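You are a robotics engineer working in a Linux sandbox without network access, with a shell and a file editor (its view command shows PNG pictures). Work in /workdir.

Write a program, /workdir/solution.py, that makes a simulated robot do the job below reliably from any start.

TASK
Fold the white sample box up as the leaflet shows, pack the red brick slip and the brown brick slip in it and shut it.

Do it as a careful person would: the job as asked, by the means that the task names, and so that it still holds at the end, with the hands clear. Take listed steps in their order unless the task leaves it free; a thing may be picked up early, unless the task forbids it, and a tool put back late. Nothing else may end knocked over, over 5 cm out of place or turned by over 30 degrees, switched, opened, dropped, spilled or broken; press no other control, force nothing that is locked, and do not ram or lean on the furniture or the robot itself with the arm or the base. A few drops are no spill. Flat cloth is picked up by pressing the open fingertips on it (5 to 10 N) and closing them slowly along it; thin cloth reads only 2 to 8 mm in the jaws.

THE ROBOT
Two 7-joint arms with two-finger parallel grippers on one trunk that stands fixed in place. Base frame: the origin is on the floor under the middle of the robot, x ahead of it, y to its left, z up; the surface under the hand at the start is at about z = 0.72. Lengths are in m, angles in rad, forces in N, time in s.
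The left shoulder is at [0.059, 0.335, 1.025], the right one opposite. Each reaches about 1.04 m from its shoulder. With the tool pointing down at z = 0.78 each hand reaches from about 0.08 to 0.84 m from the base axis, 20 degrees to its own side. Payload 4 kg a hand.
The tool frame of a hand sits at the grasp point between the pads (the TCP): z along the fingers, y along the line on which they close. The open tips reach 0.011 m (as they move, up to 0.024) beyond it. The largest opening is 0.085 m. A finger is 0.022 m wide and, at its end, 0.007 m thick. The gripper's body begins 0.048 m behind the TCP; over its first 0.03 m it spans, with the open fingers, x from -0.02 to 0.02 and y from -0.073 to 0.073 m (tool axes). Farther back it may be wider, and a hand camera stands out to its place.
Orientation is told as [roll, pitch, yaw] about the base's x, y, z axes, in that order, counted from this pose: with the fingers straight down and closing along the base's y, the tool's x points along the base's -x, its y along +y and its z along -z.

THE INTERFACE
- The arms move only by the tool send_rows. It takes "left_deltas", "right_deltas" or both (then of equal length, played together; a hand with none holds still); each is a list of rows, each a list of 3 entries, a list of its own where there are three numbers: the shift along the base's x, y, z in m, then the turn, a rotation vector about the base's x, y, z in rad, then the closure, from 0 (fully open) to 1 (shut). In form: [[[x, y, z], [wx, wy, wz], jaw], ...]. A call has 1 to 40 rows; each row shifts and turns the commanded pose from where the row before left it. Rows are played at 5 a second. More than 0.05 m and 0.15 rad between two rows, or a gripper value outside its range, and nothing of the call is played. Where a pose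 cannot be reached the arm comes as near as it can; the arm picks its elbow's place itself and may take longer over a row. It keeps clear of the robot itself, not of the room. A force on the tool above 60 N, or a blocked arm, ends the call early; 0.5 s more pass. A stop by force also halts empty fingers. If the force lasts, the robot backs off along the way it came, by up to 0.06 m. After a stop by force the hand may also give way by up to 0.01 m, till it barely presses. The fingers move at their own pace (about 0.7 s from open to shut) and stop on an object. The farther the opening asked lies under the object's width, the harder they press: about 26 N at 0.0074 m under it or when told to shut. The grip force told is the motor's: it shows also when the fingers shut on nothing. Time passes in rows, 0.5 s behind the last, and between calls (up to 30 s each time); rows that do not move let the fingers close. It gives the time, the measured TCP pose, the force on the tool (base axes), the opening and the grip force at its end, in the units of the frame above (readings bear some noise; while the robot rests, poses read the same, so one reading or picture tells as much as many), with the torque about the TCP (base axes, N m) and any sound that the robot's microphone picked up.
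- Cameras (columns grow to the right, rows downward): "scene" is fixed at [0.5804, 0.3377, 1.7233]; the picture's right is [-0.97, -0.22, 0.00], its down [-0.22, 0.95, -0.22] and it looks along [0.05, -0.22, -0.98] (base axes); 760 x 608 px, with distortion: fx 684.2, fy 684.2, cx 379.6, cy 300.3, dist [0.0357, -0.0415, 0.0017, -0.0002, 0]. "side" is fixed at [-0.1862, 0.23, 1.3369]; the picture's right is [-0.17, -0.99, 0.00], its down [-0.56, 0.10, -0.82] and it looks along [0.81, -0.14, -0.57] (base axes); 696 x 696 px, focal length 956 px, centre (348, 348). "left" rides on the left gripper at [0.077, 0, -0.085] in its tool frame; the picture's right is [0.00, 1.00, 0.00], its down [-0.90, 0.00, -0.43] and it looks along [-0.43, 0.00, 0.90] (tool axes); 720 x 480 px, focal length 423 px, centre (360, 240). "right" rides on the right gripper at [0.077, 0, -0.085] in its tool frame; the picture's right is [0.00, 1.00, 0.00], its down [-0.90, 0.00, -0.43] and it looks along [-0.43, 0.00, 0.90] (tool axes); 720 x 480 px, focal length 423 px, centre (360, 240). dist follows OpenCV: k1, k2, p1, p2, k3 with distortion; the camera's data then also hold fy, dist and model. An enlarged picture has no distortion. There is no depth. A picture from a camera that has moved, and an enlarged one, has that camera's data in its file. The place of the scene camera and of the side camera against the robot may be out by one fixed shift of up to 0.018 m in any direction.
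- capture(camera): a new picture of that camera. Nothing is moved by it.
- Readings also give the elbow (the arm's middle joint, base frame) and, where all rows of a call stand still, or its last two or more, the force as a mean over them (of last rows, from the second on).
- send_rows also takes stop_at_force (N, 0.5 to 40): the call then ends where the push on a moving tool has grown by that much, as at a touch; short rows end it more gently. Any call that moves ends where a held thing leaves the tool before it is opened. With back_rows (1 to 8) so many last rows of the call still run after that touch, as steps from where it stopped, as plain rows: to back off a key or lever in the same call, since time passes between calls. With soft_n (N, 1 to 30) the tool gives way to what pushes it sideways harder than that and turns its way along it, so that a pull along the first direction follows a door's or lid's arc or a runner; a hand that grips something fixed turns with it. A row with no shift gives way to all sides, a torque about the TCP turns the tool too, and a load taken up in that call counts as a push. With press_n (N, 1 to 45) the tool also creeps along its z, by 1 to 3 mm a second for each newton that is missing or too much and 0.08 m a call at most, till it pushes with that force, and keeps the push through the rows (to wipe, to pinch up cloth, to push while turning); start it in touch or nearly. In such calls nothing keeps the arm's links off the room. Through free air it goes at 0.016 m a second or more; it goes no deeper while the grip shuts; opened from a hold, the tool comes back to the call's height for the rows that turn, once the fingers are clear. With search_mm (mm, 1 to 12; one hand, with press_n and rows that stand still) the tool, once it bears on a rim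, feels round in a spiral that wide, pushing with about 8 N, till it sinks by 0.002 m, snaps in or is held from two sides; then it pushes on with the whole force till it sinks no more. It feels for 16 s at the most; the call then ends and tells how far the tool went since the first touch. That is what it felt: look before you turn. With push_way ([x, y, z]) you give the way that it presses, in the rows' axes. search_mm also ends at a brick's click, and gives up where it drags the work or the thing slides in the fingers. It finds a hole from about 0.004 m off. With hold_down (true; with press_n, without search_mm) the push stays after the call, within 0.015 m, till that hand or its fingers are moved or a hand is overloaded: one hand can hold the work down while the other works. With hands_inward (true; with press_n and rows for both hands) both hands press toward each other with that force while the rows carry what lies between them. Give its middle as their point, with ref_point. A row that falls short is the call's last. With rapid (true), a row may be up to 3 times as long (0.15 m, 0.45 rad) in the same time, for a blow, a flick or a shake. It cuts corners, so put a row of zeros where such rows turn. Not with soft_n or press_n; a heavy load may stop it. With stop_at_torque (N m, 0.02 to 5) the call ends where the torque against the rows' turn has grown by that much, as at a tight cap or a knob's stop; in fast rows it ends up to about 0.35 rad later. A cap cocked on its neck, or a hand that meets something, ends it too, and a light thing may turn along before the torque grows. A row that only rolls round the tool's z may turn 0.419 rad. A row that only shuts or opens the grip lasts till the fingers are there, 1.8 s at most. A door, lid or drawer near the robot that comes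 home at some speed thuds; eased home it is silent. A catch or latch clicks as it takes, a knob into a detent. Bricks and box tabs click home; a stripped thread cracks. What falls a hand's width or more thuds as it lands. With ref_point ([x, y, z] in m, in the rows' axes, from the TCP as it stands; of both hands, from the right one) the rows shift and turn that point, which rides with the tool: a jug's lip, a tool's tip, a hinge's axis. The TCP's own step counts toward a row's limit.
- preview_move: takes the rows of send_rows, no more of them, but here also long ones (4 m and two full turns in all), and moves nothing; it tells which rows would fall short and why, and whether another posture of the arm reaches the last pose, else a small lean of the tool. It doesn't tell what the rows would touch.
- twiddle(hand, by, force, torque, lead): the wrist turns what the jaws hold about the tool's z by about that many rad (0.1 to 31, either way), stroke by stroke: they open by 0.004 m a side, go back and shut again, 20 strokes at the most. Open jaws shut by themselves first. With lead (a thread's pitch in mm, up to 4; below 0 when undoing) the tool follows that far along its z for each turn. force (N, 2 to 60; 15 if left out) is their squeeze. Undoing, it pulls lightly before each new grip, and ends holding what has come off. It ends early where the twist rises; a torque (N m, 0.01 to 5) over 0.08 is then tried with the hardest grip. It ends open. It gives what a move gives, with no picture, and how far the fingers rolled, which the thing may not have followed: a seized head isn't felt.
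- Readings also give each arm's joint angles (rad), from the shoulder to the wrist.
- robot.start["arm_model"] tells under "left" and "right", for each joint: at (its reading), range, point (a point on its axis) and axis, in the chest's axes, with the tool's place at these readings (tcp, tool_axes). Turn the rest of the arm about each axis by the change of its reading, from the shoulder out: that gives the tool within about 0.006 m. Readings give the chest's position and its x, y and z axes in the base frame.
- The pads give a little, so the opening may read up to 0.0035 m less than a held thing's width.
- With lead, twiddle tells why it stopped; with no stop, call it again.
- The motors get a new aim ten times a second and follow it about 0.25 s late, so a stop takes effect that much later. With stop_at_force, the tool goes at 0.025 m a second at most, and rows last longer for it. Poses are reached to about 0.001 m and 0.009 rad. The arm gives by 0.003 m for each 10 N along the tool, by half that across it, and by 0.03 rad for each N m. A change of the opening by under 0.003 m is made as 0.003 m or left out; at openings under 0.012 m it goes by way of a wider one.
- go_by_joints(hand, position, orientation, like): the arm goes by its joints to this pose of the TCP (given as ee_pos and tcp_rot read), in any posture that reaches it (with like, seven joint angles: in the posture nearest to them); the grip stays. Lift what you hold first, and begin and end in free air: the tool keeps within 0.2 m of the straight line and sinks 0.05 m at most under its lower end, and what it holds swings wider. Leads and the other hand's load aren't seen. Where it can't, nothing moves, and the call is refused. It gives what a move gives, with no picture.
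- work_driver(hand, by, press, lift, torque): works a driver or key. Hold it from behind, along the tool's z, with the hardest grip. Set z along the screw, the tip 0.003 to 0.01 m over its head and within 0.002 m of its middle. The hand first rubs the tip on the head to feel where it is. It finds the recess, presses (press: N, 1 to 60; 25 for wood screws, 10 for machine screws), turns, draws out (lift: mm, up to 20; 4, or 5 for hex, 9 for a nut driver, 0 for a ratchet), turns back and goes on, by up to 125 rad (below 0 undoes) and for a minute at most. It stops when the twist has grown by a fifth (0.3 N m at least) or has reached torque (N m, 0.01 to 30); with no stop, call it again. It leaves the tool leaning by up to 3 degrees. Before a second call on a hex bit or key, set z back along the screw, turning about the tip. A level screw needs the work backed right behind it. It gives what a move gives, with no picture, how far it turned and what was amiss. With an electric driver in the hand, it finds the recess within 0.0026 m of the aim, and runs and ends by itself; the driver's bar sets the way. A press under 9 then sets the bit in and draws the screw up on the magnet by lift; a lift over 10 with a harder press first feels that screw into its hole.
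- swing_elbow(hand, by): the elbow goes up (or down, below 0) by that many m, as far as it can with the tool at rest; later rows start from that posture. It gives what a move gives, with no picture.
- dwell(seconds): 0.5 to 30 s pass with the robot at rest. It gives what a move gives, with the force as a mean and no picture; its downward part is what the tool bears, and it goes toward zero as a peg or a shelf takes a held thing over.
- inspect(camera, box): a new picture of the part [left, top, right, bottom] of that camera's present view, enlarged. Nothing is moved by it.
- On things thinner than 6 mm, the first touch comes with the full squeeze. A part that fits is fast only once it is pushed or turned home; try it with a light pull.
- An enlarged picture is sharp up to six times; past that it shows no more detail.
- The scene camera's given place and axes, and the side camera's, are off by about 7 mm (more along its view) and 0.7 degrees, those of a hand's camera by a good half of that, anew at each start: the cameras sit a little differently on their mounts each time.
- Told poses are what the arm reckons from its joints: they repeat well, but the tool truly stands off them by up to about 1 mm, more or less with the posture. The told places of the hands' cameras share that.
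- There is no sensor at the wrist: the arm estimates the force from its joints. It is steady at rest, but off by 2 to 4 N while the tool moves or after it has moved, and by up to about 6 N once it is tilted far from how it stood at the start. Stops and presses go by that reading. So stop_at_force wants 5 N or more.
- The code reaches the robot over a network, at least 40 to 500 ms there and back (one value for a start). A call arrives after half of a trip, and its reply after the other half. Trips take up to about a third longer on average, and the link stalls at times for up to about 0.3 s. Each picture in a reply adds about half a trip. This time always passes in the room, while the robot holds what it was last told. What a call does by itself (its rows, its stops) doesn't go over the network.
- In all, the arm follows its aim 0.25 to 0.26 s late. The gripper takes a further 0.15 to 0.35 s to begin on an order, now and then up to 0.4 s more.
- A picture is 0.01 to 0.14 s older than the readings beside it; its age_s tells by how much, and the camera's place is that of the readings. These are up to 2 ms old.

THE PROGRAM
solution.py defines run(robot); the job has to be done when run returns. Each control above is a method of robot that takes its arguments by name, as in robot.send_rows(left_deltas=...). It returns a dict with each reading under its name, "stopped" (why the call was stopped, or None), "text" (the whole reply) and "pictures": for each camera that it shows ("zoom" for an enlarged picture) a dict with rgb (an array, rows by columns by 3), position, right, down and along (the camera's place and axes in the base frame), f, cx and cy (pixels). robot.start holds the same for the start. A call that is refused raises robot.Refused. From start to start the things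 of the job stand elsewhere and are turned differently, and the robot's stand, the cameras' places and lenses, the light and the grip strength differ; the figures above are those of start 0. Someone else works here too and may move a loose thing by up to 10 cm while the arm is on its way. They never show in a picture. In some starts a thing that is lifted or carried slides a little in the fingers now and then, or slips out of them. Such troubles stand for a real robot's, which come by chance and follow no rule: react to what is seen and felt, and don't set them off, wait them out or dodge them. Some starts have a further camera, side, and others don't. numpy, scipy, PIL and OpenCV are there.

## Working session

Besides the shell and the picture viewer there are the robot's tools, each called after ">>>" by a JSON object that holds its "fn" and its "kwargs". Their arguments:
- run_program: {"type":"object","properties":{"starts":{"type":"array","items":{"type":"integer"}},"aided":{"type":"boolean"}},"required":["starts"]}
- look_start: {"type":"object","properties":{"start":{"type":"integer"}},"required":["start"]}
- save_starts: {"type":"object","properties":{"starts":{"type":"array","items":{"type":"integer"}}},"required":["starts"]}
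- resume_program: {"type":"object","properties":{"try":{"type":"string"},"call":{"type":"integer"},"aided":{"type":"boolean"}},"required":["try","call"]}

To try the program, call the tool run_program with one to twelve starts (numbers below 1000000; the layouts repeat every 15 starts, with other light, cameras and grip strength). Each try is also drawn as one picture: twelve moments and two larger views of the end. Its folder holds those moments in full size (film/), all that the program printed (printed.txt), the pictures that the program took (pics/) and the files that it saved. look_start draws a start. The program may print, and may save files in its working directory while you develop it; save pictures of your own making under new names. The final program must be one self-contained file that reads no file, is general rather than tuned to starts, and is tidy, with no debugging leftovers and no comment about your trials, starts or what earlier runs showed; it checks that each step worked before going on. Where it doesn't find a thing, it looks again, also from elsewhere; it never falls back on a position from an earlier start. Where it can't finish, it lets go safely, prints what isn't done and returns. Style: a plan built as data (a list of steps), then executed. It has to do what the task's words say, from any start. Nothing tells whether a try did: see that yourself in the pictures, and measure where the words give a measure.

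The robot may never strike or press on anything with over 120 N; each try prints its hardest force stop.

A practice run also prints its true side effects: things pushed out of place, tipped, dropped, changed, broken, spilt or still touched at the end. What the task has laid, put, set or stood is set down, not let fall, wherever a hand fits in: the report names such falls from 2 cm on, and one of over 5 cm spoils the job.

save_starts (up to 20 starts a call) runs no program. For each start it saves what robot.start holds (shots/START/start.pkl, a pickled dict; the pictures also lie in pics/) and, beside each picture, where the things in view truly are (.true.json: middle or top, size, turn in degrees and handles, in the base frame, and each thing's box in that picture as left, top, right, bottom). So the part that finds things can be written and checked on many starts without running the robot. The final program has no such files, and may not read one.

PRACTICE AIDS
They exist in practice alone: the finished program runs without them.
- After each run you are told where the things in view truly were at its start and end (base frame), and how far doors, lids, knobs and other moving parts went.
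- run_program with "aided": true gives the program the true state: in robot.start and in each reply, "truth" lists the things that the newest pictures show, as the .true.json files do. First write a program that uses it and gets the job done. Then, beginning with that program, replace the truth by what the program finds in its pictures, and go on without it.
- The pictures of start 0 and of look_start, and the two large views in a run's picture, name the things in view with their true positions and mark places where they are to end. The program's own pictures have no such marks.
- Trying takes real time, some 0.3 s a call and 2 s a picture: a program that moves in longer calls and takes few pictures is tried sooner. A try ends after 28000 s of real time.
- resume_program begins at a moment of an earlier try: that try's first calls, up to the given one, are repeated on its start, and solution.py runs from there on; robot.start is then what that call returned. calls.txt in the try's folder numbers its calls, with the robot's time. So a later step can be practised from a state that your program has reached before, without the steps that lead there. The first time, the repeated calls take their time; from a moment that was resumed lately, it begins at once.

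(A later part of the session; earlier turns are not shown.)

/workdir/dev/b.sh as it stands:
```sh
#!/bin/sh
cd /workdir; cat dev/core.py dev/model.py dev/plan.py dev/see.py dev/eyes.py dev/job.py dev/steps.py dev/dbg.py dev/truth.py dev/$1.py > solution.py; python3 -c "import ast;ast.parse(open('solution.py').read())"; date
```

```bash
cd /workdir/dev; sed -n 1,330p job.py
```

```text
# ---------------------------------------------------------------- the job

WORK_ZONES = [(162, -40, 40), (145, -125, 125), (45, -200, 0)]
LID_PLACE, LID_YAW = vec(560, 90, TABLE), -65.0
LID_SPOTS = [(x, y) for x in (-115, 115) for y in (178, 202)] + [(-12, 289), (12, 289)]
GUIDE = -63.0


class Job(Watcher):

    # -- folding

    def pushing(self, hand, pose, force):
        """What to aim at for the hand to stand at a pose while it pushes with a force."""
        offset = self.arms.give(hand) @ force
        return shifted(pose, offset * min(1, MOST_OFFSET / max(np.linalg.norm(offset), 1)))

    def follow(self, holder):
        """The box goes with the finger that holds it."""
        now = self.arms.pose(holder)[:3]
        self.box.origin[:2] += (now - self.held_at)[:2]
        self.held_at = now

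    def edge_stances(self, out):
        """Ways to stand the shut fingers against an edge that faces out."""
        across = np.cross(UP, out)
        facing = np.degrees(np.arctan2(out[1], out[0]))
        return stances([across * a + out for a in range(-27, 28, 3)], (facing, facing + 180))

    def take_hold(self, hand, start, hold, force, then=()):
        """Brings the working hand to its start and presses the box down with the other."""
        holder = other(hand)
        self.approach({hand: start, holder: shifted(hold, HOVER * UP)})
        self.arms.settle(*HANDS)
        press = [hold, self.pushing(holder, hold, force / 2), self.pushing(holder, hold, force)]
        self.arms.move({holder: press, hand: list(then) or [start] * 3}, step=9)
        self.held_at = hold[:3].copy()
        self.follow(holder)

    def release(self, holder):
        self.follow(holder)
        pose = self.arms.pose(holder)
        self.arms.move({holder: [pose, shifted(pose, HOVER * UP)]}, step=15)

    def raise_flap(self, name, reach, first, along, grip, spots, bends):
        """Lifts a flat flap by its edge and pushes it on through the given bends.

        A bend: where the leading corner of the fingers is (out from the hinge, up) and how it pushes (inward, up).
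        """
        box, arms = self.box, self.arms
        _, flat_out, distance, _ = PANELS[name]
        out = box.way(*flat_out)
        root = vec(*flat_out) * distance + vec(*along)
        lead, ground = FINGER_WIDTH / 2, 0.0

        def point(s, z):
            return box.at(*root, z + ground) + out * (s + lead)

        def stroke(s, z, inward=0.0, upward=0.0):
            return self.pushing(hand, placed(stance, point(s, z)), upward * UP - inward * out)

        def by_edge(radius, angle, below, squeeze):
            c, s = np.cos(np.radians(angle)), np.sin(np.radians(angle))
            bend = CREASE / radius * min(angle / 18, 1)
            return stroke(reach + radius * (c - 1) + 1.5 * s, max(1.5 + radius * s - 1.5 * c - below, 0),
                          squeeze * c + bend * s, bend * c - squeeze * s)

        keys = [(reach + 8, 2), (0, reach - 12), bends[-1][:2]]
        work = self.edge_stances(out)[:, None] + [np.r_[point(s, z), 0, 0, 0, 0] for s, z in keys]
        hand, way, (hold,) = self.share(work, [box.at(*spot, CARD) for spot in spots], [box, box.folded({name: 90})])
        holder, stance = other(hand), way[0]
        lead = -(tip_corners(stance) @ out).min()
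        land = placed(stance, point(reach + 7, lowest(stance)))
        self.take_hold(hand, shifted(land, HOVER * UP), hold, grip / 4 * out - 42 * UP,
                       [shifted(land, 4 * UP), land, shifted(land, -4 * UP)])
        ground = arms.pose(hand)[2] - TABLE
        arms.move({hand: [stroke(reach + 1, 0, 2, -4), stroke(reach, 0, grip, -3)]}, step=5)
        self.follow(holder)
        root += vec(*flat_out) * ((arms.pose(hand)[:3] - point(reach, 0)) @ out)
        arms.move({hand: [by_edge(first, angle, 0, grip) for angle in (7, 15, 24, 34)]}, step=6)
        self.follow(holder)
        below, squeeze = first * np.sin(np.radians(10)), grip * 0.85 * first / reach
        way = [stroke(reach + 7, first / 2), stroke(reach + 7, 2), stroke(reach + 3, 0, 0, -2), stroke(reach, 0, squeeze, -2)]
        for angle in (14, 22, 31, 41, 53, 65, 77, 90):
            slide = max(angle - 41, 0) / 49
            way.append(by_edge(reach, angle, below + (0.3 * min(reach, 55) - below) * slide, squeeze * max(1 - angle / 75, 0)))
        way += [stroke(*bend) for bend in bends]
        arms.move({hand: way + way[-1:]}, step=8)
        self.follow(holder)
        return hand, stroke

    def fold_flap(self, name, reach, along, grip, spots, end, stiffest=CREASE):
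        """Bends a flap so far over that it springs back to stand up."""
        radius = 0.74 * reach

        def bend(angle, share=1.0):
            c, s = np.cos(np.radians(angle)), np.sin(np.radians(angle))
            push = share * np.interp(angle, (132, 148), (CREASE, stiffest)) / radius
            return radius * c + 1.5 * s, 1.5 + radius * s - 1.5 * c, push * s, push * c

        bends = [bend(angle) for angle in np.linspace(90, end, int((end - 90) / 9) + 1)[1:]]
        hand, stroke = self.raise_flap(name, reach, reach, along, grip, spots, bends)
        back = [stroke(*bend(angle, 0)) for angle in np.linspace(end - 15, 70, 7)]
        self.arms.move({hand: back + [stroke(reach * 0.6, reach + 12)]}, step=8)
        self.release(other(hand))
        self.box.angles[name] = 0.547 * (end - 12)

    def fold_side(self, name):
        x = PANELS[name][1][0]
        self.make_room([(x * 129, -12), (x * 129, 12)])
        self.fold_flap(name, 39.5, (0, 0), 21, [(-x * a, 0) for a in (0, 25)], 163, 950)

    def sweep(self, name, stance, angles):
        """Places for the fingers that hold an ear at these angles."""
        _, flat_out, distance, outline = PANELS[name]
        axes = tool_axes(stance)
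        outside = [(i * 11, j * half, -up) for i in (-1, 1) for j in (-1, 1) for half, up in ((7, 0), (14, 6), (19, 25))]
        outside = vec(*outside) @ axes.T
        poses = []
        for angle in angles:
            shape = self.box.folded({name: angle})
            rotation, _ = shape.frames()[name]
            root = shape.on(name, (np.sign(outline[0][0]) * 100, flat_out[1] * distance))
            ahead, normal = rotation[:, 1] * flat_out[1], -rotation[:, 2]
            wanted = (TABLE + 11 + lowest(stance), root @ ahead + 24 + 12 * axes[:, 2] @ ahead,
                      root @ normal + CARD / 2 - (outside @ normal).min())
            poses.append(placed(stance, np.linalg.solve([UP, ahead, normal], wanted)))
        return np.array(poses)

    def fold_ear(self, name):
        x, y = np.sign(PANELS[name][3][0][0]), PANELS[name][1][1]
        self.make_room([(x * 100, y * 95)])
        box, end = self.box, 163 + 3 * y
        upright = self.sweep(name, np.zeros(7), (-55, 60, 110, end))
        leans = [box.way(x * a, y * b) for a in (-8, 0, 8) for b in (-8, 0, 8, 16, 24)]
        work = stances(leans, (box.yaw, box.yaw + 180))[:, None] + upright
        spots = [box.at(-x * a, -y * b, CARD) for a, b in ((-15, -10), (0, 0), (25, 20))]
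        hand, way, (hold,) = self.share(work, spots, [box, box.folded({name: 90})], box.way(0, 16 * y))
        start = self.sweep(name, way[0], [box.angles[name] - 22])[0]
        self.take_hold(hand, shifted(start, 36 * UP), hold, -38 * UP, [shifted(start, 18 * UP), start, start])
        way = list(self.sweep(name, way[0], np.linspace(box.angles[name] - 10, end, 15)))
        self.arms.move({hand: way + way[-1:]}, step=9)
        back = list(self.sweep(name, way[0], np.linspace(end - 20, 60, 6)))
        self.arms.move({hand: back + [shifted(back[-1], 40 * UP)]}, step=12)
        self.release(other(hand))
        box.angles[name] = 0.547 * (end - 12)

    def front_chain(self, front, top, inner, radius):
        """A point on the back of the inner wall, and the force there that keeps the creases so bent."""
        ways = [self.box.way(0, -np.cos(a), np.sin(a)) for a in np.radians(np.cumsum([front, top, inner]))]
        axis = self.box.way(-1, 0)
        from_inner = radius * ways[2] + CARD / 2 * np.cross(ways[2], axis)
        from_front = 39.3 * ways[0] + 6.7 * ways[1] + from_inner
        moments = [1.2 * CREASE * min(front / 18, 1), 1.13 * CREASE * min(inner / 18, 1), 0]
        force = np.linalg.solve([np.cross(axis, from_front), np.cross(axis, from_inner), axis], moments)
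        return self.box.at(0, -74, CARD / 2) + from_front, force * min(1, 20 / np.linalg.norm(force))

    def raise_front(self):
        self.make_room([(-12, -165), (12, -165)])
        box, arms = self.box, self.arms
        out = box.way(0, -1)
        # front wall, wall top, inner wall, how far the fingers end short of the edge, their lean
        lift = [(0, 4, 4, 0, 0), (0, 8, 8, 0, 0), (0, 13, 13, 0, 0), (0, 17, 18, 0, 0)]
        bends = [(0, 5, 6, 7, 0), (0, 11, 12, 7, 2), (0, 17, 19, 7, 6), (2, 17, 29, 7, 10),
                 (4, 17, 39, 7, 12), (6, 17, 51, 7, 13), (7, 17, 65, 8, 13), (7, 17, 80, 9, 12), (7, 17, 95, 9, 9),
                 (5, 17, 110, 9, 6), (3, 16, 125, 9, 3), (2, 15, 140, 9, 3), (1, 15, 152, 9, 3),
                 (2, 15, 120, 9, 0), (2, 12, 90, 9, 0)]

        def poses(stances, front, top, inner, short, lean):
            stances = stances - np.r_[0, 0, 0, lean * out[:2], 0, 0]
            on_face = front + top + inner > 90 + lean
            point, force = self.front_chain(front, top, inner, 36.5 - short * on_face)
            if not on_face:
                point = point - short * turn(box.way(-1, 0), lean) @ UP
            leads = [min(tip_corners(stance), key=lambda corner: corner @ (out + UP / 4)) for stance in stances]
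            stances[:, :3] = point - leads + np.outer(leads @ box.way(1, 0), box.way(1, 0))
            return stances, force

        stances = self.edge_stances(out)
        work = np.stack([poses(stances, *bends[i])[0] for i in (0, 6, -1)], 1)
        spots = [box.at(x, y, CARD) for x in (-15, 0, 15) for y in (40, 58)]
        hand, way, (hold,) = self.share(work, spots, [box, box.folded({"front wall": 90, "inner wall": 90})])
        holder, stance = other(hand), way[0]
        lead = -(tip_corners(stance) @ out).min()
        land = placed(stance, box.at(0, -156.5 - lead - 7, lowest(stance)))
        self.take_hold(hand, shifted(land, HOVER * UP), hold, 5 * out - 42 * UP, [shifted(land, 4 * UP), land, shifted(land, -4 * UP)])
        land[2] = arms.pose(hand)[2]
        edge = shifted(land, -7 * out)
        arms.move({hand: [self.pushing(hand, shifted(edge, out), -2 * out - 4 * UP), self.pushing(hand, edge, -19 * out - 3 * UP)]}, step=5)
        self.follow(holder)
        error = out * ((arms.pose(hand) - edge)[:3] @ out) + UP * (land[2] - lowest(stance) - TABLE)

        def stroke(bend):
            (pose,), force = poses(stance[None], *bend)
            return self.pushing(hand, shifted(pose, error), force)

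        arms.move({hand: [stroke(bend) for bend in lift]}, step=6)
        arms.move({hand: [shifted(land, 20 * UP), shifted(land, 2 * UP), shifted(land, -2 * UP - 3 * out)]}, step=8)
        way = [stroke(bend) for bend in bends]
        arms.move({hand: way}, step=7)

        def apex(angle, squeeze, upward=0.0):
            c, s = np.cos(np.radians(angle)), np.sin(np.radians(angle))
            bend = CREASE / 40 * min(angle / 18, 1)
            pose = shifted(edge, box.way(0, 82.5 - 47.5 * c, 47.5 * s) + error * vec(1, 1, 0))
            return self.pushing(hand, pose, box.way(0, squeeze * c + bend * s, bend * c - squeeze * s + upward))

        behind = shifted(apex(0, 0), 12 * out)
        arms.move({hand: [shifted(behind, 28 * UP), shifted(behind, 3 * UP), apex(0, -6, -3), apex(0, 20, -3)]}, step=8)
        arms.move({hand: [apex(angle, 20) for angle in (7, 15, 24, 34, 42)]}, step=6)
        arms.move({hand: [shifted(behind, 35 * UP), shifted(behind, 60 * UP)]}, step=12)
        self.release(holder)
        box.angles.update({"front wall": 16, "wall top": 6, "inner wall": 77})

    def roll_front(self):
        box, arms = self.box, self.arms
        # the outer finger's end (y, z), the lean to the front, the gap, the push (inward, up)
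        scoop = [(-142, 50, 18, 58, 0, 0), (-128, 8, 18, 58, 0, 0), (-115, 8, 18, 58, 3, 3), (-108, 20, 20, 58, 4, 5),
                 (-98, 29, 25, 58, 6, 4), (-87, 34, 32, 58, 7, 2), (-75, 36, 38, 58, 9, 0)]
        roll = [(-75, 36, 38, 33, 7, -3), (-75, 29, 30, 30, 3, -12), (-75.5, 26, 20, 28, 0, -20), (-75.5, 26, 9, 24, 0, -28),
                (-75.5, 24, 2, 18, 0, -28), (-75.5, 20, 0, 13, 0, -28), (-70.6, 17, 0, 0, 0, -28)]

        def poses(stances, y, z, lean, gap, *_):
            middle = box.way(0, y + gap / 2 * np.cos(np.radians(lean)), z + gap / 2 * np.sin(np.radians(lean)))
            return stances + np.r_[box.origin + middle, box.way(0, -lean)[:2], 0, gap]

        options = np.vstack([stances([box.way(side * x, 0) for x in range(-6, 25, 6)], (box.yaw, box.yaw + 180))
                             + np.r_[box.way(side * 30, 0), 0, 0, 0, 0] for side in (-1, 1)])
        work = np.stack([poses(options, *stage) for stage in (roll[-1], roll[3], scoop[1], scoop[-1])], 1)
        spots = [[box.at(x * 60, -69, 43), box.at(x * 60, -69, 65)] + [box.at(x * 130, -30, 130)] * 2 for x in (-1, 1)]
        holds = stances([box.way(x, y) for x in range(-35, 36, 7) for y in (0, 6)], box.yaw + np.arange(0, 360, 30))
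        holds[:, 2] = [lowest(pose) for pose in holds]
        hand, way, (press, *_) = self.share(work, spots, [], holds=holds)
        spots = [box.at(x, y, CARD) for x in (-15, 0, 15) for y in (25, 45)]
        _, _, (hold,) = self.share(way[None], spots, [box.folded({"front wall": 0, "wall top": 0, "inner wall": 0})], hands=[hand])
        holder, stance = other(hand), way[0] - poses(np.zeros(7), *roll[-1])

        def stroke(stage):
            return self.pushing(hand, poses(stance, *stage), box.way(0, *stage[4:]))

        self.take_hold(hand, stroke(scoop[0]), hold, -38 * UP)
        arms.move({hand: [stroke(stage) for stage in scoop[1:]]}, step=8)
        self.follow(holder)
        arms.move({hand: [stroke(stage) for stage in roll[:3] for _ in range(2)]}, step=3)
        self.release(holder)
        arms.move({hand: [stroke(stage) for stage in roll[3:] for _ in range(2)] + [stroke(roll[-1])] * 4}, step=3)
        for _ in range(4):
            if arms.width(hand) > 11:
                arms.move({hand: [arms.aim[hand]] * 5})
        drift = box.way(0, box.local(arms.pose(hand)[:3])[1] + 69.5)
        box.origin, press = box.origin + drift, shifted(press, drift)
        self.travel({holder: shifted(press, 8 * UP)}, TABLE + 70)
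        arms.clicks = 0
        grip = poses(stance, *roll[-1])
        for force in (28, 36, 44):
            grip[2] = max(arms.pose(hand)[2] - 3, TABLE + 6)
            push = self.pushing(holder, press, box.way(0, force / 4, -force))
            arms.move({holder: [press if force < 30 else push, push, push], hand: [arms.aim[hand]] + [self.pushing(hand, grip, -30 * UP)] * 2}, step=5)
            if arms.clicks >= 2:
                break
        grip = arms.pose(hand)
        opened = gapped(grip, 26 if arms.clicks else 70)
        arms.move({holder: [shifted(press, 15 * UP)] + [shifted(press, 45 * UP)] * 4,
                   hand: [grip] + [opened] * 3 + [shifted(opened, 45 * UP)]}, step=15)
        if not arms.clicks:
            raise Failed("the tabs did not click home")
        box.angles.update({"left side": 88, "right side": 88, "left front ear": 90, "right front ear": 90,
                           "front wall": 89, "wall top": 80, "inner wall": 99})

    # -- moving things

    def slide(self, point, shift, force):
        """Presses a finger on a thing and draws it along the table."""
        presses = stances([(0, 0)], range(0, 360, 30)) + np.r_[point, 0, 0, 0, 0]
        hand, (press, end) = self.choose(np.stack([presses, presses + np.r_[shift, 0, 0, 0, 0]], 1), [self.box])
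        self.approach({hand: shifted(press, HOVER * UP)}, [press, end])
        push = self.pushing(hand, end, force * (0.3 * unit(shift) - UP))
        self.arms.move({hand: [press, self.pushing(hand, press, -force * UP), push, push, end, shifted(end, HOVER * UP)]}, step=6)

    def around(self, colour):
        """Points of all that stands up beside a slip."""
        return np.vstack([self.box.standing()] + [slip.edges() for name, slip in self.slips.items() if name != colour])

    def ways_to_carry(self, colour, goal):
        """Rows of poses that take a slip to a goal, low over the table, by grips that have room for the fingers."""
        slip, around = self.slips[colour], self.around(colour)
        line = np.linspace(slip.origin, goal.origin, 13)
        near = distances(around[:, :2], line[:, :2]) < 56 + np.linalg.norm(line[1] - line[0])
        line[:, 2] = np.where(near, around[:, 2:], TABLE + CARD).max(0, initial=TABLE + CARD) + 5
        walls = np.vstack([around - UP * down for down in (0, 12, 24)])
        ways = []
        for first, last, tilt, along in itertools.product(*(stances([(0, 0)], (s.yaw, s.yaw + 180))[:, 5] for s in (slip, goal)),
                                                          (0, -8, 8, -16, 16, -24, 24), (0, -18, 18)):
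            yaws = np.r_[first, np.linspace(first, last, 13), last]
            points = np.vstack([slip.origin, line, goal.origin]) + heading(yaws) * along + UP * abs(tilt) / 5
            way = np.c_[points, heading(yaws)[:, :2] * tilt, yaws, 0 * yaws]
            way[0] = gapped(shifted(way[0], 3.5 * UP), 66)
            if abs(last - first) < 200 and room_from(walls, posture("left", way[0])[0]) > -3:
                ways.append((abs(along), way))
        return np.array([way for along, way in ways if along == min(along for along, _ in ways)])

    def free_places(self, colour, reach, twist=0):
        """Places around a slip, its edges at each, and how far they are from other things; none off the free table."""
        table, slip = self.table, self.slips[colour]
        places = Grid(slip.origin, reach, reach / 20).points.reshape(-1, 3)
        edges = places[:, None] + slip.moved(0, 0, twist).edges() - slip.origin
        free = ((table.read(table.inside, edges).min(1) > 12) & (table.read(table.clear, edges).min(1) > 45)
                & (places[:, 1] > -260) & (np.linalg.norm(places[:, :2], axis=1) < 680))
        around = np.vstack([self.around(colour), 1e4 * UP])[:, :2]
        return places[free], edges[free], distances(edges[free][..., :2], around).min((1, 2), initial=999)

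    def draw_clear(self, colour):
        """Slides a slip away from what leaves the fingers no room."""
        slip = self.slips[colour]
        places, _, room = self.free_places(colour, 50)
        if not len(places) or self.holds(colour):
            raise Failed(f"there is no room to take hold of the {colour} slip")
        shift = (places[np.argmax(np.minimum(room, 45) - np.linalg.norm(places - slip.origin, axis=1) / 4)] - slip.origin) * (1, 1, 0)
        self.slide(slip.at(0, 0, Slip.HEIGHT), shift, 14)
        self.slips[colour] = slip.moved(*shift[:2])

    def carry(self, colour, goal, opened):
        """Takes a slip to the place of another one, which is only thought of, and sets it down there."""
        arms = self.arms
        for _ in range(5):
            self.seek_slip(colour)
            slip, ways = self.slips[colour], self.ways_to_carry(colour, goal)
            if not len(ways):
```

```bash
cd /workdir/dev; sed -n 330,560p job.py; cat off.py m.py
```

```text
            if not len(ways):
                self.draw_clear(colour)
                continue
            hand, way = self.choose(ways)
            self.travel({hand: shifted(way[0], 90 * UP), other(hand): self.aside(other(hand), way)})
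            view = self.view(hand)
            for name in list(self.slips):
                if not self.spot_slip(name, [view], self.slips[name].origin, 60) and name == colour:
                    del self.slips[colour]
            seen = self.slips.get(colour)
            if seen and np.linalg.norm(seen.origin - slip.origin) < 10 and abs(wrap(2 * (seen.yaw - slip.yaw))) < 16:
                break
        else:
            raise Failed(f"the {colour} slip does not lie where it was seen")
        pick, *over, put = way
        pick = swung(shifted(pick, seen.origin - slip.origin), seen.origin, turn(UP, wrap(2 * (seen.yaw - slip.yaw)) / 2))
        del self.slips[colour]
        arms.move({hand: [shifted(pick, 30 * UP)]})
        arms.move({hand: [pick, pick]}, step=10)
        arms.move({hand: [gapped(shifted(pick, -3 * UP), 0)] * 2}, insist=0)
        if abs(arms.width(hand) - Slip.WIDTH) > 4:
            raise Failed(f"the jaws missed the {colour} slip")
        arms.move({hand: [placed(arms.aim[hand], (*pick[:2], over[0][2]))] + over}, step=25, insist=0)
        if abs(arms.width(hand) - Slip.WIDTH) > 4:
            raise Failed(f"the {colour} slip has left the jaws")
        arms.move({hand: [shifted(put, 12 * UP)]}, step=12, insist=0)
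        arms.move({hand: [shifted(put, -4 * UP)]}, step=3, stop_at_force=6)
        arms.settle(hand)
        free = gapped(shifted(arms.aim[hand], 4 * UP), opened)
        arms.move({hand: [free] * 3 + [shifted(free, 50 * UP)]}, step=15)
        return hand

    def pack(self, colour):
        """Lays a slip in the box; the first one is pushed to the side, to leave the fingers room for the second."""
        box, arms = self.box, self.arms
        self.seek_slip(colour)
        beside = [box.local(slip.origin)[0] for name, slip in self.slips.items() if name != colour and self.holds(name)]
        x = -30 * np.sign(beside[0]) if beside else -30
        hand = self.carry(colour, Slip(box.at(x, 5, CARD), box.yaw + 90), 56)
        if not beside:
            wedge = np.r_[box.at(-x, 5, 10), 0, 0, arms.aim[hand][5], 14]
            arms.move({hand: [shifted(wedge, 45 * UP), shifted(wedge, 35 * UP), wedge]
                       + [gapped(wedge, gap) for gap in (30, 40, 48, 54, 59, 59, 50)] + [shifted(gapped(wedge, 50), 45 * UP)]}, step=15)

    def holds(self, colour):
        if colour not in self.slips:
            return False
        x, y, _ = self.box.local(self.slips[colour].edges()).T
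        return abs(x).max() < 84 and -72 < y.min() and y.max() < 76

    def hinders(self, points, margin=0):
        """Whether a slip with these edges lies where the fingers have to go."""
        x, y, _ = np.moveaxis(self.box.local(points), -1, 0)
        return np.any([(abs(x) < wide + margin) & (front - margin < y) & (y < back + margin) for wide, front, back in WORK_ZONES], (0, -1))

    def clear_slips(self, margin):
        """Sets slips that are in the way down on the nearest free part of the table."""
        for colour in SLIPS:
            self.seek_slip(colour)
            slip, options = self.slips[colour], []
            for twist in range(-90, 90, 15) if self.hinders(slip.edges(), margin) else ():
                places, edges, room = self.free_places(colour, 300, twist)
                options += [(np.linalg.norm(place - slip.origin) + abs(twist) / 3, Slip(place, slip.yaw + twist))
                            for place in places[(room > 36) & ~self.hinders(edges, 30)]]
            if options:
                _, goal = min(options, key=lambda option: option[0])
                self.carry(colour, goal, 66)
                self.slips[colour] = goal

    def faults(self, places, yaw, spots, room=36):
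        """For each place of the box: how many mm it, and fingers at these spots, lack of table or of room."""
        table = self.table
        shape = Box((0, 0, TABLE), yaw, self.box.angles)
        fingers, card, floor = (places[:, None] * (1, 1, 0) + points for points in (
            np.array([shape.at(*spot) for spot in spots]), shape.edges()[::3], shape.on("floor", PANELS["floor"][3])))
        lacks = [9 - table.read(table.inside, fingers), 5 - table.read(table.inside, floor)]
        if table.leaflet:
            lacks += [room - table.leaflet.distance(fingers), 7 - table.leaflet.distance(card)]
        return sum(np.maximum(lack.max(1), 0) for lack in lacks)

    def make_room(self, spots):
        """Clears the slips away, and slides the box under a finger if there is no room at these spots."""
        box = self.box
        places = Grid(box.origin, 60, 4).points.reshape(-1, 3)
        faults = self.faults(places, box.yaw, spots)
        shift = places[np.argmin(faults + np.linalg.norm(places - box.origin, axis=1) / 8)] - box.origin
        shift = shift * 1.1 + 3 * unit(shift) if faults[len(places) // 2] > faults.min() + 3 else 0 * shift
        self.clear_slips(np.linalg.norm(shift) / 2)
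        if shift.any():
            self.slide(box.at(0, 20, CARD), shift, 24)
            self.box = box.moved(*shift[:2])
            self.look({})

    def draw_near(self):
        """Slides the packed box by its front wall to where both hands can work all around its lid."""
        box, arms = self.box, self.arms
        places, best = Grid(box.origin, 300, 10).points.reshape(-1, 3), (np.inf, None)
        for twist in range(-40, 41, 5):
            lid = places + box.moved(0, 0, twist).way(0, 182)
            yaw = box.yaw + twist
            cost = ((((lid - LID_PLACE)[:, :2] / (35, 80)) ** 2).sum(1) + (wrap(yaw - LID_YAW) / 30) ** 2 + abs(twist) / 20
                    + 3 * self.faults(places, yaw, LID_SPOTS) + self.faults(places, yaw, LID_SPOTS, 110) / 8
                    + self.faults((places + box.origin) / 2, yaw - twist / 2, [(0, 0)]))
            best = min(best, (cost.min(), box.moved(*(places[cost.argmin()] - box.origin)[:2], twist)), key=lambda option: option[0])
        goal = best[1]
        if np.linalg.norm(goal.at(0, 182) - box.at(0, 182)) < 30 and self.faults(box.origin[None], box.yaw, LID_SPOTS) < 4:
            return
        work = [[np.r_[shape.at(0, -70.6, 26), 0, 0, yaw + shape.yaw - box.yaw, 28] for shape in (box, goal)]
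                for yaw in stances([(0, 0)], (box.yaw, box.yaw + 180))[:, 5]]
        hand, (grip, end) = self.choose(np.array(work))
        self.approach({hand: shifted(grip, 30 * UP)}, [grip, end])
        arms.move({hand: [grip, gapped(grip, 0)]}, step=12)
        if not 5 < arms.width(hand) < 14:
            raise Failed("the jaws missed the front wall")
        self.box = goal
        self.slips = {name: Slip(goal.at(*box.local(s.origin)), s.yaw + goal.yaw - box.yaw) for name, s in self.slips.items()}
        arms.move({hand: [gapped(end, 0)] * 3 + [end, shifted(end, 35 * UP)]}, step=12)

    # -- the lid

    def fold_lid_flap(self, name):
        """The lid's wings are pressed flat; its flap is left springy, since that is what keeps the lid shut."""
        x = PANELS[name][1][0]
        if x:
            self.fold_flap(name, 29.8, (0, 190), 25, [(-x * a, y) for a in (0, 12, 25) for y in (170, 190)], 172)
        else:
            self.fold_flap(name, 29.8, (0, 0), 25, [(0, 135), (0, 160)], 110)

    def crease_back(self):
        """Pinches the lid's flap and lifts the lid by it, straight, so that the crease behind the floor gives."""
        box, arms = self.box, self.arms

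        def lifted(grip, angle):
            return swung(shifted(grip, box.way(0, angle / 60)), box.at(0, 74, CARD / 2), turn(box.way(1, 0), angle))

        grips = np.vstack([stances([box.way(lean, -3) for lean in range(-24, 25, 8)], (box.yaw, box.yaw + 180))
                           + np.r_[box.at(x, 250.7, 7), 0, 0, 0, 0] for x in (-20, 0, 20)])
        grips[:, 2] += [lowest(grip) for grip in grips]
        work = np.array([[lifted(grip, angle) for angle in (0, 24, 48)] for grip in grips])
        spots = [slip.at(along, 0, Slip.HEIGHT) for slip in self.slips.values() for along in (-12, 12)]
        hand, (grip, *_), (hold,) = self.share(work, spots, [box])
        self.take_hold(hand, shifted(gapped(grip, 52), 34 * UP), hold, -22 * UP, [shifted(gapped(grip, 52), 17 * UP)] + [gapped(grip, 52)] * 2)
        arms.move({hand: [grip] * 3})
        arms.move({hand: [lifted(grip, angle) for angle in (12, 24, 36, 48, 48, 36, 24, 15)]}, step=16)
        free = gapped(lifted(grip, 15), 50)
        arms.move({hand: [free] * 3 + [shifted(free, -45 * tool_axes(free)[:, 2])]}, step=15)
        self.release(other(hand))
        box.angles["back wall"] = 15

    def shut_lid(self):
        box, arms = self.box, self.arms
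        out = box.way(0, 1)
        # back wall, lid, how far from the lid's end the fingers end, the push along the lid
        lift = [(15, 0, 30, 0), (15, 0, 30, 6), (23, 0, 30, 5), (32, 0, 30, 4), (42, 0, 30, 3), (54, 0, 30, 2), (66, 0, 30, 1), (78, 0, 30, 0), (90, 0, 30, 0)]
        lower = [(90, 15, 32, 0), (90, 30, 42, 0), (90, 45, 60, 0), (90, 55, 85, 0), (90, 62, 102, 0), (90, 66, 110, 0)]
        tuck = [(90, 72, 95, 0), (90, 78, 75, 0), (90, 83, 66, 0)]
        home = [(90, 87, 50, 0), (90, 90, 40, 0)]

        def poses(stances, back, lid, short, squeeze):
            shape = box.folded({"back wall": back, "lid": lid})
            rotation, _ = shape.frames()["lid"]
            poses = stances.copy()
            if lid:
                point = shape.on("lid", (0, 251.2 - short), -CARD / 2)
                leads = np.array([max(tip_corners(s), key=lambda c: c @ (rotation[:, 2] - out / 9)) for s in stances])
            else:
                point = shape.on("lid", (0, 252.7), -CARD / 2) - short * UP
                leads = np.array([min(tip_corners(s), key=lambda c: c @ (out + UP / 4)) for s in stances])
            poses[:, :3] += point - leads + np.outer(leads @ box.way(1, 0), box.way(1, 0))
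            return poses, rotation[:, 2] * 180 / (138 - short) * min(back / 18, 1) - squeeze * rotation[:, 1]

        options = np.vstack([self.edge_stances(out) + np.r_[box.way(x, 0), 0, 0, 0, 0] for x in (-20, 0, 20)])
        work = np.stack([poses(options, *stage)[0] for stage in (lift[0], lift[-1], lower[2], tuck[-1])], 1)
        holds = stances([box.way(x, -y) for x in range(-24, 25, 8) for y in (0, 10, 20, 28)], (box.yaw + 90, box.yaw - 90))
        for pose in holds:
            corners = (tip_corners(pose) @ turn(UP, box.yaw))
            rear = corners[np.argmax(corners @ (0, 1, -0.3))]
            slope = np.tan(np.radians(-pose[3:5] @ out[:2]))
            pose[:3] = box.way(0, GUIDE - rear[1], 43.6 + (GUIDE + 75.5) * slope - rear[2])
        overhead = np.vstack([box.folded({"back wall": 90, "lid": angle}).edges() for angle in (20, 32, 42)])
        hand, way, (hold,) = self.share(work, [box.at(x, 0) for x in (-45, 45)], [], holds=holds, overhead=overhead[overhead[:, 2] > TABLE + 70])
        holder, stance = other(hand), way[0].copy()
        stance[:3] = box.way(box.local(stance[:3])[0], 0)

        def stroke(stage):
            (pose,), force = poses(stance[None], *stage)
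            return self.pushing(hand, pose, force)

        land = shifted(way[0], 14 * out)
        self.take_hold(hand, land, shifted(hold, -4 * out), 2 * out - 26 * UP)
        arms.move({hand: [stroke(stage) for stage in lift + lower[:3]]}, step=12)
        ready = shifted(hold, -30 * out + 14 * UP)
        arms.move({hand: [arms.aim[hand]] + [stroke(stage) for stage in lower[3:]],
                   holder: [arms.pose(holder), shifted(hold, 10 * UP - 8 * out), ready, ready]}, step=10)
        way = [self.pushing(holder, shifted(hold, box.way(0, y, z)), box.way(0, push, -down))
               for y, z, push, down in ((-17, 14, 0, 0), (-8, 11, 3, 0), (0, 8, 5, 1), (0, 0, 5, 14))]
        arms.move({holder: [pose for pose in way for _ in range(2)]}, step=6)
        arms.move({hand: [stroke(stage) for stage in tuck]}, step=8)
        now = arms.pose(holder)
        arms.move({holder: [now, shifted(now, 8 * UP - 10 * out), shifted(now, 60 * UP - 70 * out)]}, step=15)
        shut = poses(stance[None], *home[-1])[0][0]
        arms.move({hand: [stroke(stage) for stage in home] + [self.pushing(hand, shut, -3 * out - 12 * UP)] * 2}, step=6)
        arms.move({hand: [shifted(arms.pose(hand), 8 * UP)]}, step=3)
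        arms.move({hand: [shifted(arms.pose(hand), 60 * UP)]}, step=15)
        box.angles.update({"back wall": 90, "lid": 90, "lid flap": 90})

    def let_go(self):
        """Sets down what is held, and takes both hands off the work."""
        arms = self.arms
        arms.settle(*HANDS)
        for hand in HANDS:
            pose, width = arms.pose(hand), arms.width(hand)
            if pose[6] == 0 and width > 40:
                arms.move({hand: [placed(pose, (*pose[:2], TABLE))]}, step=3, stop_at_force=6)
                arms.settle(hand)
            if 1.5 < width < 70:
                arms.move({hand: [gapped(arms.aim[hand], width + 12)] * 3})
        arms.move({hand: [shifted(arms.aim[hand], UP * np.clip(TABLE + 110 - arms.aim[hand][2], 0, 70))] for hand in HANDS}, step=12)
import sys,time; sys.path.insert(0,'dev'); sys.path.insert(0,'.'); from fake import Fake
import solution as S, numpy as np
S.OFF=True; V=len(sys.argv)>2
out=[]
S.log=lambda *a:out.append(' '.join(map(str,a)))
class Off(S.Dev):
    def pushing(s,h,p,f): return p
    def view(s,n): return None
    def unwind(s): pass
    def spot_slip(s,*a): return True
    def carry(s,c,g,o):
        h=S.Job.carry(s,c,g,o); s.slips[c]=g.moved(*(s.box.way(-25,0)[:2]*(o==56 and c=='red'))); return h
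    def report(s,t): pass
    def travel(s,*a,**k):
        S.Job.travel(s,*a,**k)
        if s.room<10: out.append('  travel room %.0f %s'%(s.room,sys._getframe(1).f_code.co_name))
S.fit=lambda v,f,b,*a,**k:(b,100,0); S.locate=lambda v,b,w:b; S.measure=lambda v,b,w:b
def width(s,h):
    f=sys._getframe(1).f_code.co_name
    return 50 if f=='carry' else 9 if f in('draw_near','roll_front') else 1000*s.reply[h+'_width']
S.Arms.width=width
def survey(s):
    v=S.View(s.cameras['scene'],s.robot.start['pictures']['scene'],s.arms.balls('scene')); S.guess_hues(v); t=s.true_box()
    _,r=S.find_box(v,t,50,range(-6,7,3)); S.learn_hues(v,r); v.camera.error[3:]+=v.mount[0]@(t.origin-r.origin)
    s.box,s.table=t,S.Table(v,t); next(s.wide_views()); rim=t.edges(); s.overlook(rim,235); s.overlook(rim,190,True); s.overlook(rim,60)
    for c in('red','brown'):
        b=s.robot.T.get(c+' brick slip',dict(centre=(.47,-.2),yaw=80)); s.slips[c]=S.Slip((1000*b['centre'][0],1000*b['centre'][1],720),b['yaw'])
    out.append('  leaf %s %.0f left %.0f'%(S.r0(t.local(s.table.leaflet.origin)[:2]),S.wrap(s.table.leaflet.yaw-t.yaw+90),s.table.read(s.table.inside,t.at(-100,0)[None])[0]+100))
S.Job.survey=survey; S.TRIES=1
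S.print=lambda *a:out.append('!! '+' '.join(map(str,a)))
for n in eval(sys.argv[1]):
    t=time.time(); f=Fake(n); out.clear(); J=Off(f); left=S.execute(J,[])
    for st in S.PLAN:
        if S.execute_steps(J,[st]):
            if 'pack' in st[0]: continue
            J.box.angles.update({k:85 for k in st[3]})
    print(n,'cpu %.0f robot %.0f'%(time.time()-t,f.r['time_s']),'end',S.r0([*J.box.at(0,182)[:2],J.box.yaw]))
    for l in out:
        if V or l.startswith(('!!','  leaf','  travel','  choose make','  choose carry')): print(l)
import sys,cv2,numpy as np,glob
# montage: m.py run pattern cols width [indices]
d=sorted(glob.glob('runs/*'))[-1] if sys.argv[1]=='-' else glob.glob('runs/'+sys.argv[1]+'*')[0]
f=sorted(glob.glob(d+'/'+('' if '/' in sys.argv[2] else 'pics/')+sys.argv[2]+'.png')); cols=int(sys.argv[3]); w=int(sys.argv[4])
if len(sys.argv)>5: f=[f[i] for i in eval(sys.argv[5])] if ':' not in sys.argv[5] else eval('f['+sys.argv[5]+']')
ims=[]
for x in f:
    i=cv2.imread(x); i=cv2.resize(i,(w,int(w*i.shape[0]/i.shape[1])),interpolation=cv2.INTER_AREA); cv2.putText(i,x.split('/')[-1][:-4],(3,14),0,0.5,(0,255,0),1); ims.append(i)
h=max(i.shape[0] for i in ims); ims=[np.pad(i,((0,h-i.shape[0]),(0,0),(0,0))) for i in ims]
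while len(ims)%cols: ims.append(ims[0]*0)
cv2.imwrite('v/a.png',np.vstack([np.hstack(ims[i:i+cols]) for i in range(0,len(ims),cols)])); print(d,len(f))
```

```bash
cd /workdir; dev/b.sh e2; export OMP_NUM_THREADS=1; (timeout 560 python3 dev/off.py "range(0,15,2)" > v/off_a.txt 2>&1 &) ; timeout 560 python3 dev/off.py "range(1,15,2)" > v/off_b.txt 2>&1; sleep 15; cat v/off_a.txt v/off_b.txt | cut -c1-150
```

```text
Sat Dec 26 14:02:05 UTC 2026
0 cpu 8 robot 367 end [562,123,-43]
  leaf [241,67] -21 left 189
  choose carry left [321,10,724,0,0,56] [565,121,723,0,0,57]
  choose carry left [490,-160,724,0,0,-55] [615,88,723,0,0,-123]
2 cpu 9 robot 376 end [559,111,-73]
  leaf [266,69] 31 left 184
  choose carry left [381,-23,724,0,0,-37] [591,188,723,0,0,17]
  choose carry left [522,-74,724,0,0,40] [609,130,723,0,0,17]
4 cpu 10 robot 390 end [564,106,-53]
  leaf [165,206] 4 left 153
  choose carry right [370,-39,724,0,0,-52] [565,-234,720,0,0,23]
  choose carry right [565,-234,724,0,0,23] [535,83,723,0,0,37]
  choose carry left [505,-145,724,0,0,-18] [571,35,723,0,0,37]
6 cpu 10 robot 378 end [554,102,-42]
  leaf [171,98] -6 left 251
  choose carry left [327,13,724,0,0,-6] [563,61,723,0,0,48]
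  choose carry right [497,-154,724,0,0,-8] [607,21,723,0,0,48]
8 cpu 10 robot 390 end [562,99,-48]
  leaf [209,181] 10 left 153
  choose carry left [431,7,724,0,0,-78] [416,-68,720,0,0,-33]
  choose carry left [416,-68,724,0,0,-33] [590,147,723,0,0,22]
  choose carry left [524,-139,724,0,0,8] [613,92,723,0,0,22]
10 cpu 11 robot 348 end [557,113,-62]
  leaf [166,184] 28 left 176
!! roll the front over the ears and lock it: the hands find no free way
  choose carry right [396,-67,724,0,0,7] [539,128,723,0,0,23]
  choose carry right [563,-154,724,0,0,-17] [562,72,723,0,0,23]
12 cpu 8 robot 387 end [567,100,-42]
  leaf [258,-99] 9 left 134
  choose carry left [398,-61,724,0,0,-54] [606,168,723,0,0,-132]
  choose carry left [542,-137,724,0,0,-84] [650,128,723,0,0,-132]
14 cpu 7 robot 399 end [596,146,-52]
  leaf [341,94] 2 left 127
  choose carry right [441,29,724,0,0,31] [426,-1,720,0,0,-44]
  choose carry left [426,-1,724,0,0,-44] [618,180,723,0,0,38]
  choose carry right [747,-57,727,-14,-8,30] [655,133,726,-13,-10,38]
1 cpu 10 robot 412 end [553,30,-51]
  leaf [220,59] -8 left 130
  choose carry left [336,-87,724,0,0,31] [336,-87,720,0,0,-74]
  choose carry right [345,44,724,0,0,21] [570,36,723,0,0,14]
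  choose carry right [336,-87,724,0,0,106] [584,-22,723,0,0,14]
3 cpu 10 robot 390 end [553,94,-55]
  leaf [175,143] 19 left 157
  choose carry left [367,-10,724,0,0,-78] [337,-55,720,0,0,-63]
  choose carry right [337,-55,724,0,0,-63] [553,98,723,0,0,30]
  choose carry right [520,-137,724,0,0,-11] [583,46,723,0,0,30]
5 cpu 9 robot 388 end [538,136,-63]
  leaf [169,171] 35 left 169
  choose carry right [359,36,724,0,0,14] [329,36,720,0,0,-61]
  choose carry left [329,36,724,0,0,-61] [537,203,723,0,0,27]
  choose carry left [580,-96,724,0,0,85] [564,149,723,0,0,27]
7 cpu 9 robot 388 end [537,201,-33]
  leaf [220,55] -32 left 226
  choose carry left [374,18,724,0,0,18] [359,3,720,0,0,-12]
  choose carry left [359,3,724,0,0,-12] [531,162,723,0,0,72]
  choose carry left [508,-111,724,0,0,-4] [588,144,723,0,0,72]
9 cpu 9 robot 402 end [552,111,-47]
  leaf [156,116] 14 left 269
  choose carry left [414,-13,724,0,0,-154] [384,17,720,0,0,-139]
  choose carry right [532,-107,724,0,0,-10] [532,-137,720,0,0,20]
  choose carry left [384,17,724,0,0,41] [592,113,723,0,0,43]
  choose carry left [532,-137,724,0,0,20] [633,69,723,0,0,43]
11 cpu 8 robot 390 end [673,225,-32]
  leaf [172,206] 13 left 167
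  choose carry right [413,35,724,0,0,74] [578,-85,720,0,0,134]
  choose carry left [578,-85,724,0,0,-46] [632,191,723,0,0,-162]
  choose carry left [522,-185,724,0,0,-135] [651,134,723,0,0,-162]
!! fold the right lid wing up: the hands find no room
13 cpu 10 robot 367 end [568,81,-87]
  leaf [231,139] 22 left 156
  choose carry left [362,84,724,0,0,31] [595,80,723,0,0,-7]
  choose carry right [397,-133,724,0,0,-75] [587,21,723,0,0,-7]
```

>>> {"fn": "run_program", "kwargs": {"starts": [2,4], "aided": true}}

```text
start 2: the program ran to its end; ended at 375 s after 182 calls; force stops 0; side effects: none; picture: runs/060_start2/film.png
truly, at the start (base frame, m): white sample box middle [0.596, 0.158, 0.721], turned -73.0 degrees; red brick slip middle [0.381, -0.023, 0.73], turned 143.0 degrees; white sample box inside top [0.598, 0.158, 0.723], turned -73.0 degrees; brown brick slip middle [0.522, -0.074, 0.73], turned 40.0 degrees; white sample box left side middle [0.566, 0.254, 0.721], turned to 0.0 degrees (shut 90.0, open 0.0); white sample box left front ear middle [0.475, 0.225, 0.721], turned to 0.0 degrees (shut 90.0, open 0.0); white sample box left back ear middle [0.654, 0.282, 0.721], turned to 0.0 degrees (shut 90.0, open 0.0); white sample box front wall middle [0.506, 0.129, 0.721], turned to -0.0 degrees (shut 90.0, open 0.0); white sample box left lid wing middle [0.745, 0.3, 0.721], turned to 0.0 degrees (shut 90.0, open 0.0); white sample box wall top middle [0.485, 0.123, 0.721], turned to 0.0 degrees (shut 90.0, open 0.0); white sample box back wall middle [0.685, 0.186, 0.721], turned to -0.0 degrees (shut 90.0, open 0.0); white sample box inner wall middle [0.463, 0.116, 0.721], turned to 0.0 degrees (shut 90.0, open 0.0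); white sample box right front ear middle [0.536, 0.033, 0.721], turned to 0.0 degrees (shut 90.0, open 0.0); leaflet middle [0.806, -0.144, 0.853], turned -134.0 degrees; white sample box lid middle [0.77, 0.212, 0.721], turned to 0.0 degrees (shut 90.0, open 0.0); white sample box right side middle [0.626, 0.061, 0.721], turned to 0.0 degrees (shut 90.0, open 0.0)
truly, at the end (base frame, m): white sample box middle [0.572, 0.154, 0.721], turned -73.0 degrees; red brick slip middle [0.381, -0.023, 0.73], turned 143.0 degrees; white sample box inside top [0.573, 0.155, 0.723], turned -73.0 degrees; brown brick slip middle [0.522, -0.074, 0.73], turned 40.0 degrees; white sample box left back ear middle [0.623, 0.234, 0.743], turned to 87.3 degrees (shut 90.0, open 0.0); white sample box right front ear middle [0.518, 0.076, 0.743], turned to 83.0 degrees (shut 90.0, open 0.0); white sample box inner wall middle [0.495, 0.131, 0.763], turned to 77.1 degrees (shut 90.0, open 0.0); white sample box left side middle [0.548, 0.234, 0.741], turned to 83.7 degrees (shut 90.0, open 0.0); white sample box wall top middle [0.477, 0.126, 0.756], turned to 38.6 degrees (shut 90.0, open 0.0); white sample box back wall middle [0.661, 0.181, 0.722], turned to 0.0 degrees (shut 90.0, open 0.0); white sample box front wall middle [0.489, 0.129, 0.737], turned to 51.7 degrees (shut 90.0, open 0.0); white sample box right side middle [0.595, 0.074, 0.741], turned to 85.2 degrees (shut 90.0, open 0.0); white sample box left lid wing middle [0.722, 0.295, 0.722], turned to 0.0 degrees (shut 90.0, open 0.0); white sample box right back ear middle [0.659, 0.117, 0.743], turned to 83.4 degrees (shut 90.0, open 0.0); white sample box left front ear middle [0.484, 0.19, 0.743], turned to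 83.9 degrees (shut 90.0, open 0.0); white sample box lid middle [0.746, 0.206, 0.722], turned to -0.0 degrees (shut 90.0, open 0.0)
truly, parts that move: white sample box left side turns from 90 (shut) to 0 (open) degrees: 0 at the start, 0 to 160.8 on the way, 83.7 at the end; white sample box left front ear turns from 90 (shut) to 0 (open) degrees: 0 at the start, -76.1 to 159.1 on the way, 83.9 at the end; white sample box left back ear turns from 90 (shut) to 0 (open) degrees: 0 at the start, -76.1 to 165.3 on the way, 87.3 at the end; white sample box front wall turns from 90 (shut) to 0 (open) degrees: -0 at the start, -0.2 to 94.1 on the way, 51.7 at the end; white sample box left lid wing turns from 90 (shut) to 0 (open) degrees: 0 at the start, 0 to 0 on the way, 0 at the end; white sample box wall top turns from 90 (shut) to 0 (open) degrees: 0 at the start, 0 to 71.9 on the way, 38.6 at the end; white sample box back wall turns from 90 (shut) to 0 (open) degrees: -0 at the start, -0.8 to 0.3 on the way, 0 at the end; white sample box inner wall turns from 90 (shut) to 0 (open) degrees: 0 at the start, 0 to 122.8 on the way, 77.1 at the end
roll the front over the ears and lock it: the tabs did not click home
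roll the front over the ears and lock it: the tabs did not click home
roll the front over the ears and lock it: the tabs did not click home
roll the front over the ears and lock it: the tabs did not click home
left: ['roll the front over the ears and lock it']

start 4: the program ran to its end; ended at 568 s after 272 calls; force stops 1, the hardest at 65 N; side effects: none; picture: runs/060_start4/film.png
truly, at the start (base frame, m): white sample box middle [0.55, 0.057, 0.721], turned -53.0 degrees; red brick slip middle [0.37, -0.039, 0.73], turned 128.0 degrees; white sample box inside top [0.551, 0.058, 0.723], turned -53.0 degrees; brown brick slip middle [0.505, -0.145, 0.73], turned -18.0 degrees; white sample box left back ear middle [0.564, 0.194, 0.721], turned to 0.0 degrees (shut 90.0, open 0.0); white sample box left side middle [0.489, 0.138, 0.721], turned to 0.0 degrees (shut 90.0, open 0.0); white sample box back wall middle [0.625, 0.113, 0.721], turned to -0.0 degrees (shut 90.0, open 0.0); white sample box left lid wing middle [0.643, 0.241, 0.721], turned to 0.0 degrees (shut 90.0, open 0.0); white sample box left front ear middle [0.413, 0.081, 0.721], turned to 0.0 degrees (shut 90.0, open 0.0); white sample box right front ear middle [0.534, -0.08, 0.721], turned to 0.0 degrees (shut 90.0, open 0.0); white sample box lid middle [0.696, 0.167, 0.721], turned to 0.0 degrees (shut 90.0, open 0.0); white sample box front wall middle [0.475, 0.001, 0.721], turned to -0.0 degrees (shut 90.0, open 0.0); white sample box wall top middle [0.457, -0.013, 0.721], turned to 0.0 degrees (shut 90.0, open 0.0); white sample box inner wall middle [0.438, -0.026, 0.721], turned to 0.0 degrees (shut 90.0, open 0.0); white sample box right back ear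 middle [0.685, 0.032, 0.721], turned to 0.0 degrees (shut 90.0, open 0.0); white sample box right side middle [0.611, -0.024, 0.721], turned to 0.0 degrees (shut 90.0, open 0.0)
truly, at the end (base frame, m): white sample box middle [0.397, -0.018, 0.721], turned -63.0 degrees; red brick slip middle [0.388, 0.013, 0.733], turned -153.0 degrees; white sample box inside top [0.398, -0.017, 0.723], turned -63.0 degrees; brown brick slip middle [0.416, -0.04, 0.733], turned 27.0 degrees; white sample box lid flap middle [0.452, 0.01, 0.897], turned to 42.1 degrees (shut 90.0, open 0.0); white sample box right lid wing middle [0.495, -0.054, 0.82], turned to 91.6 degrees (shut 90.0, open 0.0); white sample box lid middle [0.474, 0.021, 0.82], turned to 48.3 degrees (shut 90.0, open 0.0); white sample box left lid wing middle [0.426, 0.083, 0.82], turned to 89.8 degrees (shut 90.0, open 0.0); white sample box right back ear middle [0.488, -0.038, 0.741], turned to 85.5 degrees (shut 90.0, open 0.0); white sample box right side middle [0.433, -0.091, 0.741], turned to 88.7 degrees (shut 90.0, open 0.0); white sample box back wall middle [0.474, 0.021, 0.737], turned to 51.7 degrees (shut 90.0, open 0.0); white sample box left back ear middle [0.434, 0.068, 0.741], turned to 85.5 degrees (shut 90.0, open 0.0); white sample box wall top middle [0.333, -0.05, 0.761], turned to 77.3 degrees (shut 90.0, open 0.0); white sample box inner wall middle [0.337, -0.048, 0.743], turned to 101.4 degrees (shut 90.0, open 0.0); white sample box left side middle [0.36, 0.056, 0.741], turned to 88.7 degrees (shut 90.0, open 0.0); white sample box front wall middle [0.33, -0.051, 0.741], turned to 89.4 degrees (shut 90.0, open 0.0)
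truly, parts that move: white sample box left back ear turns from 90 (shut) to 0 (open) degrees: 0 at the start, -70.6 to 160.8 on the way, 85.5 at the end; white sample box left side turns from 90 (shut) to 0 (open) degrees: 0 at the start, 0 to 159.7 on the way, 88.7 at the end; white sample box back wall turns from 90 (shut) to 0 (open) degrees: -0 at the start, -0.9 to 91.5 on the way, 51.7 at the end; white sample box left lid wing turns from 90 (shut) to 0 (open) degrees: 0 at the start, 0 to 172 on the way, 89.8 at the end; white sample box left front ear turns from 90 (shut) to 0 (open) degrees: 0 at the start, -70.7 to 158.6 on the way, 89.5 at the end; white sample box right front ear turns from 90 (shut) to 0 (open) degrees: 0 at the start, -78.9 to 155.5 on the way, 89.5 at the end; white sample box lid turns from 90 (shut) to 0 (open) degrees: 0 at the start, -0.2 to 86.8 on the way, 48.3 at the end; white sample box front wall turns from 90 (shut) to 0 (open) degrees: -0 at the start, -0.1 to 94.7 on the way, 89.4 at the end
roll the front over the ears and lock it: stopped in row 13 (right hand): the force on the tool passed its limit at 65 N (the readings are from after the stop); the commanded pose is now the measured one
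shut the lid: the box no longer lies where it was seen
look at the box: the box is nowhere to be seen
look at the box: the box is nowhere to be seen
left: ['shut the lid']
```

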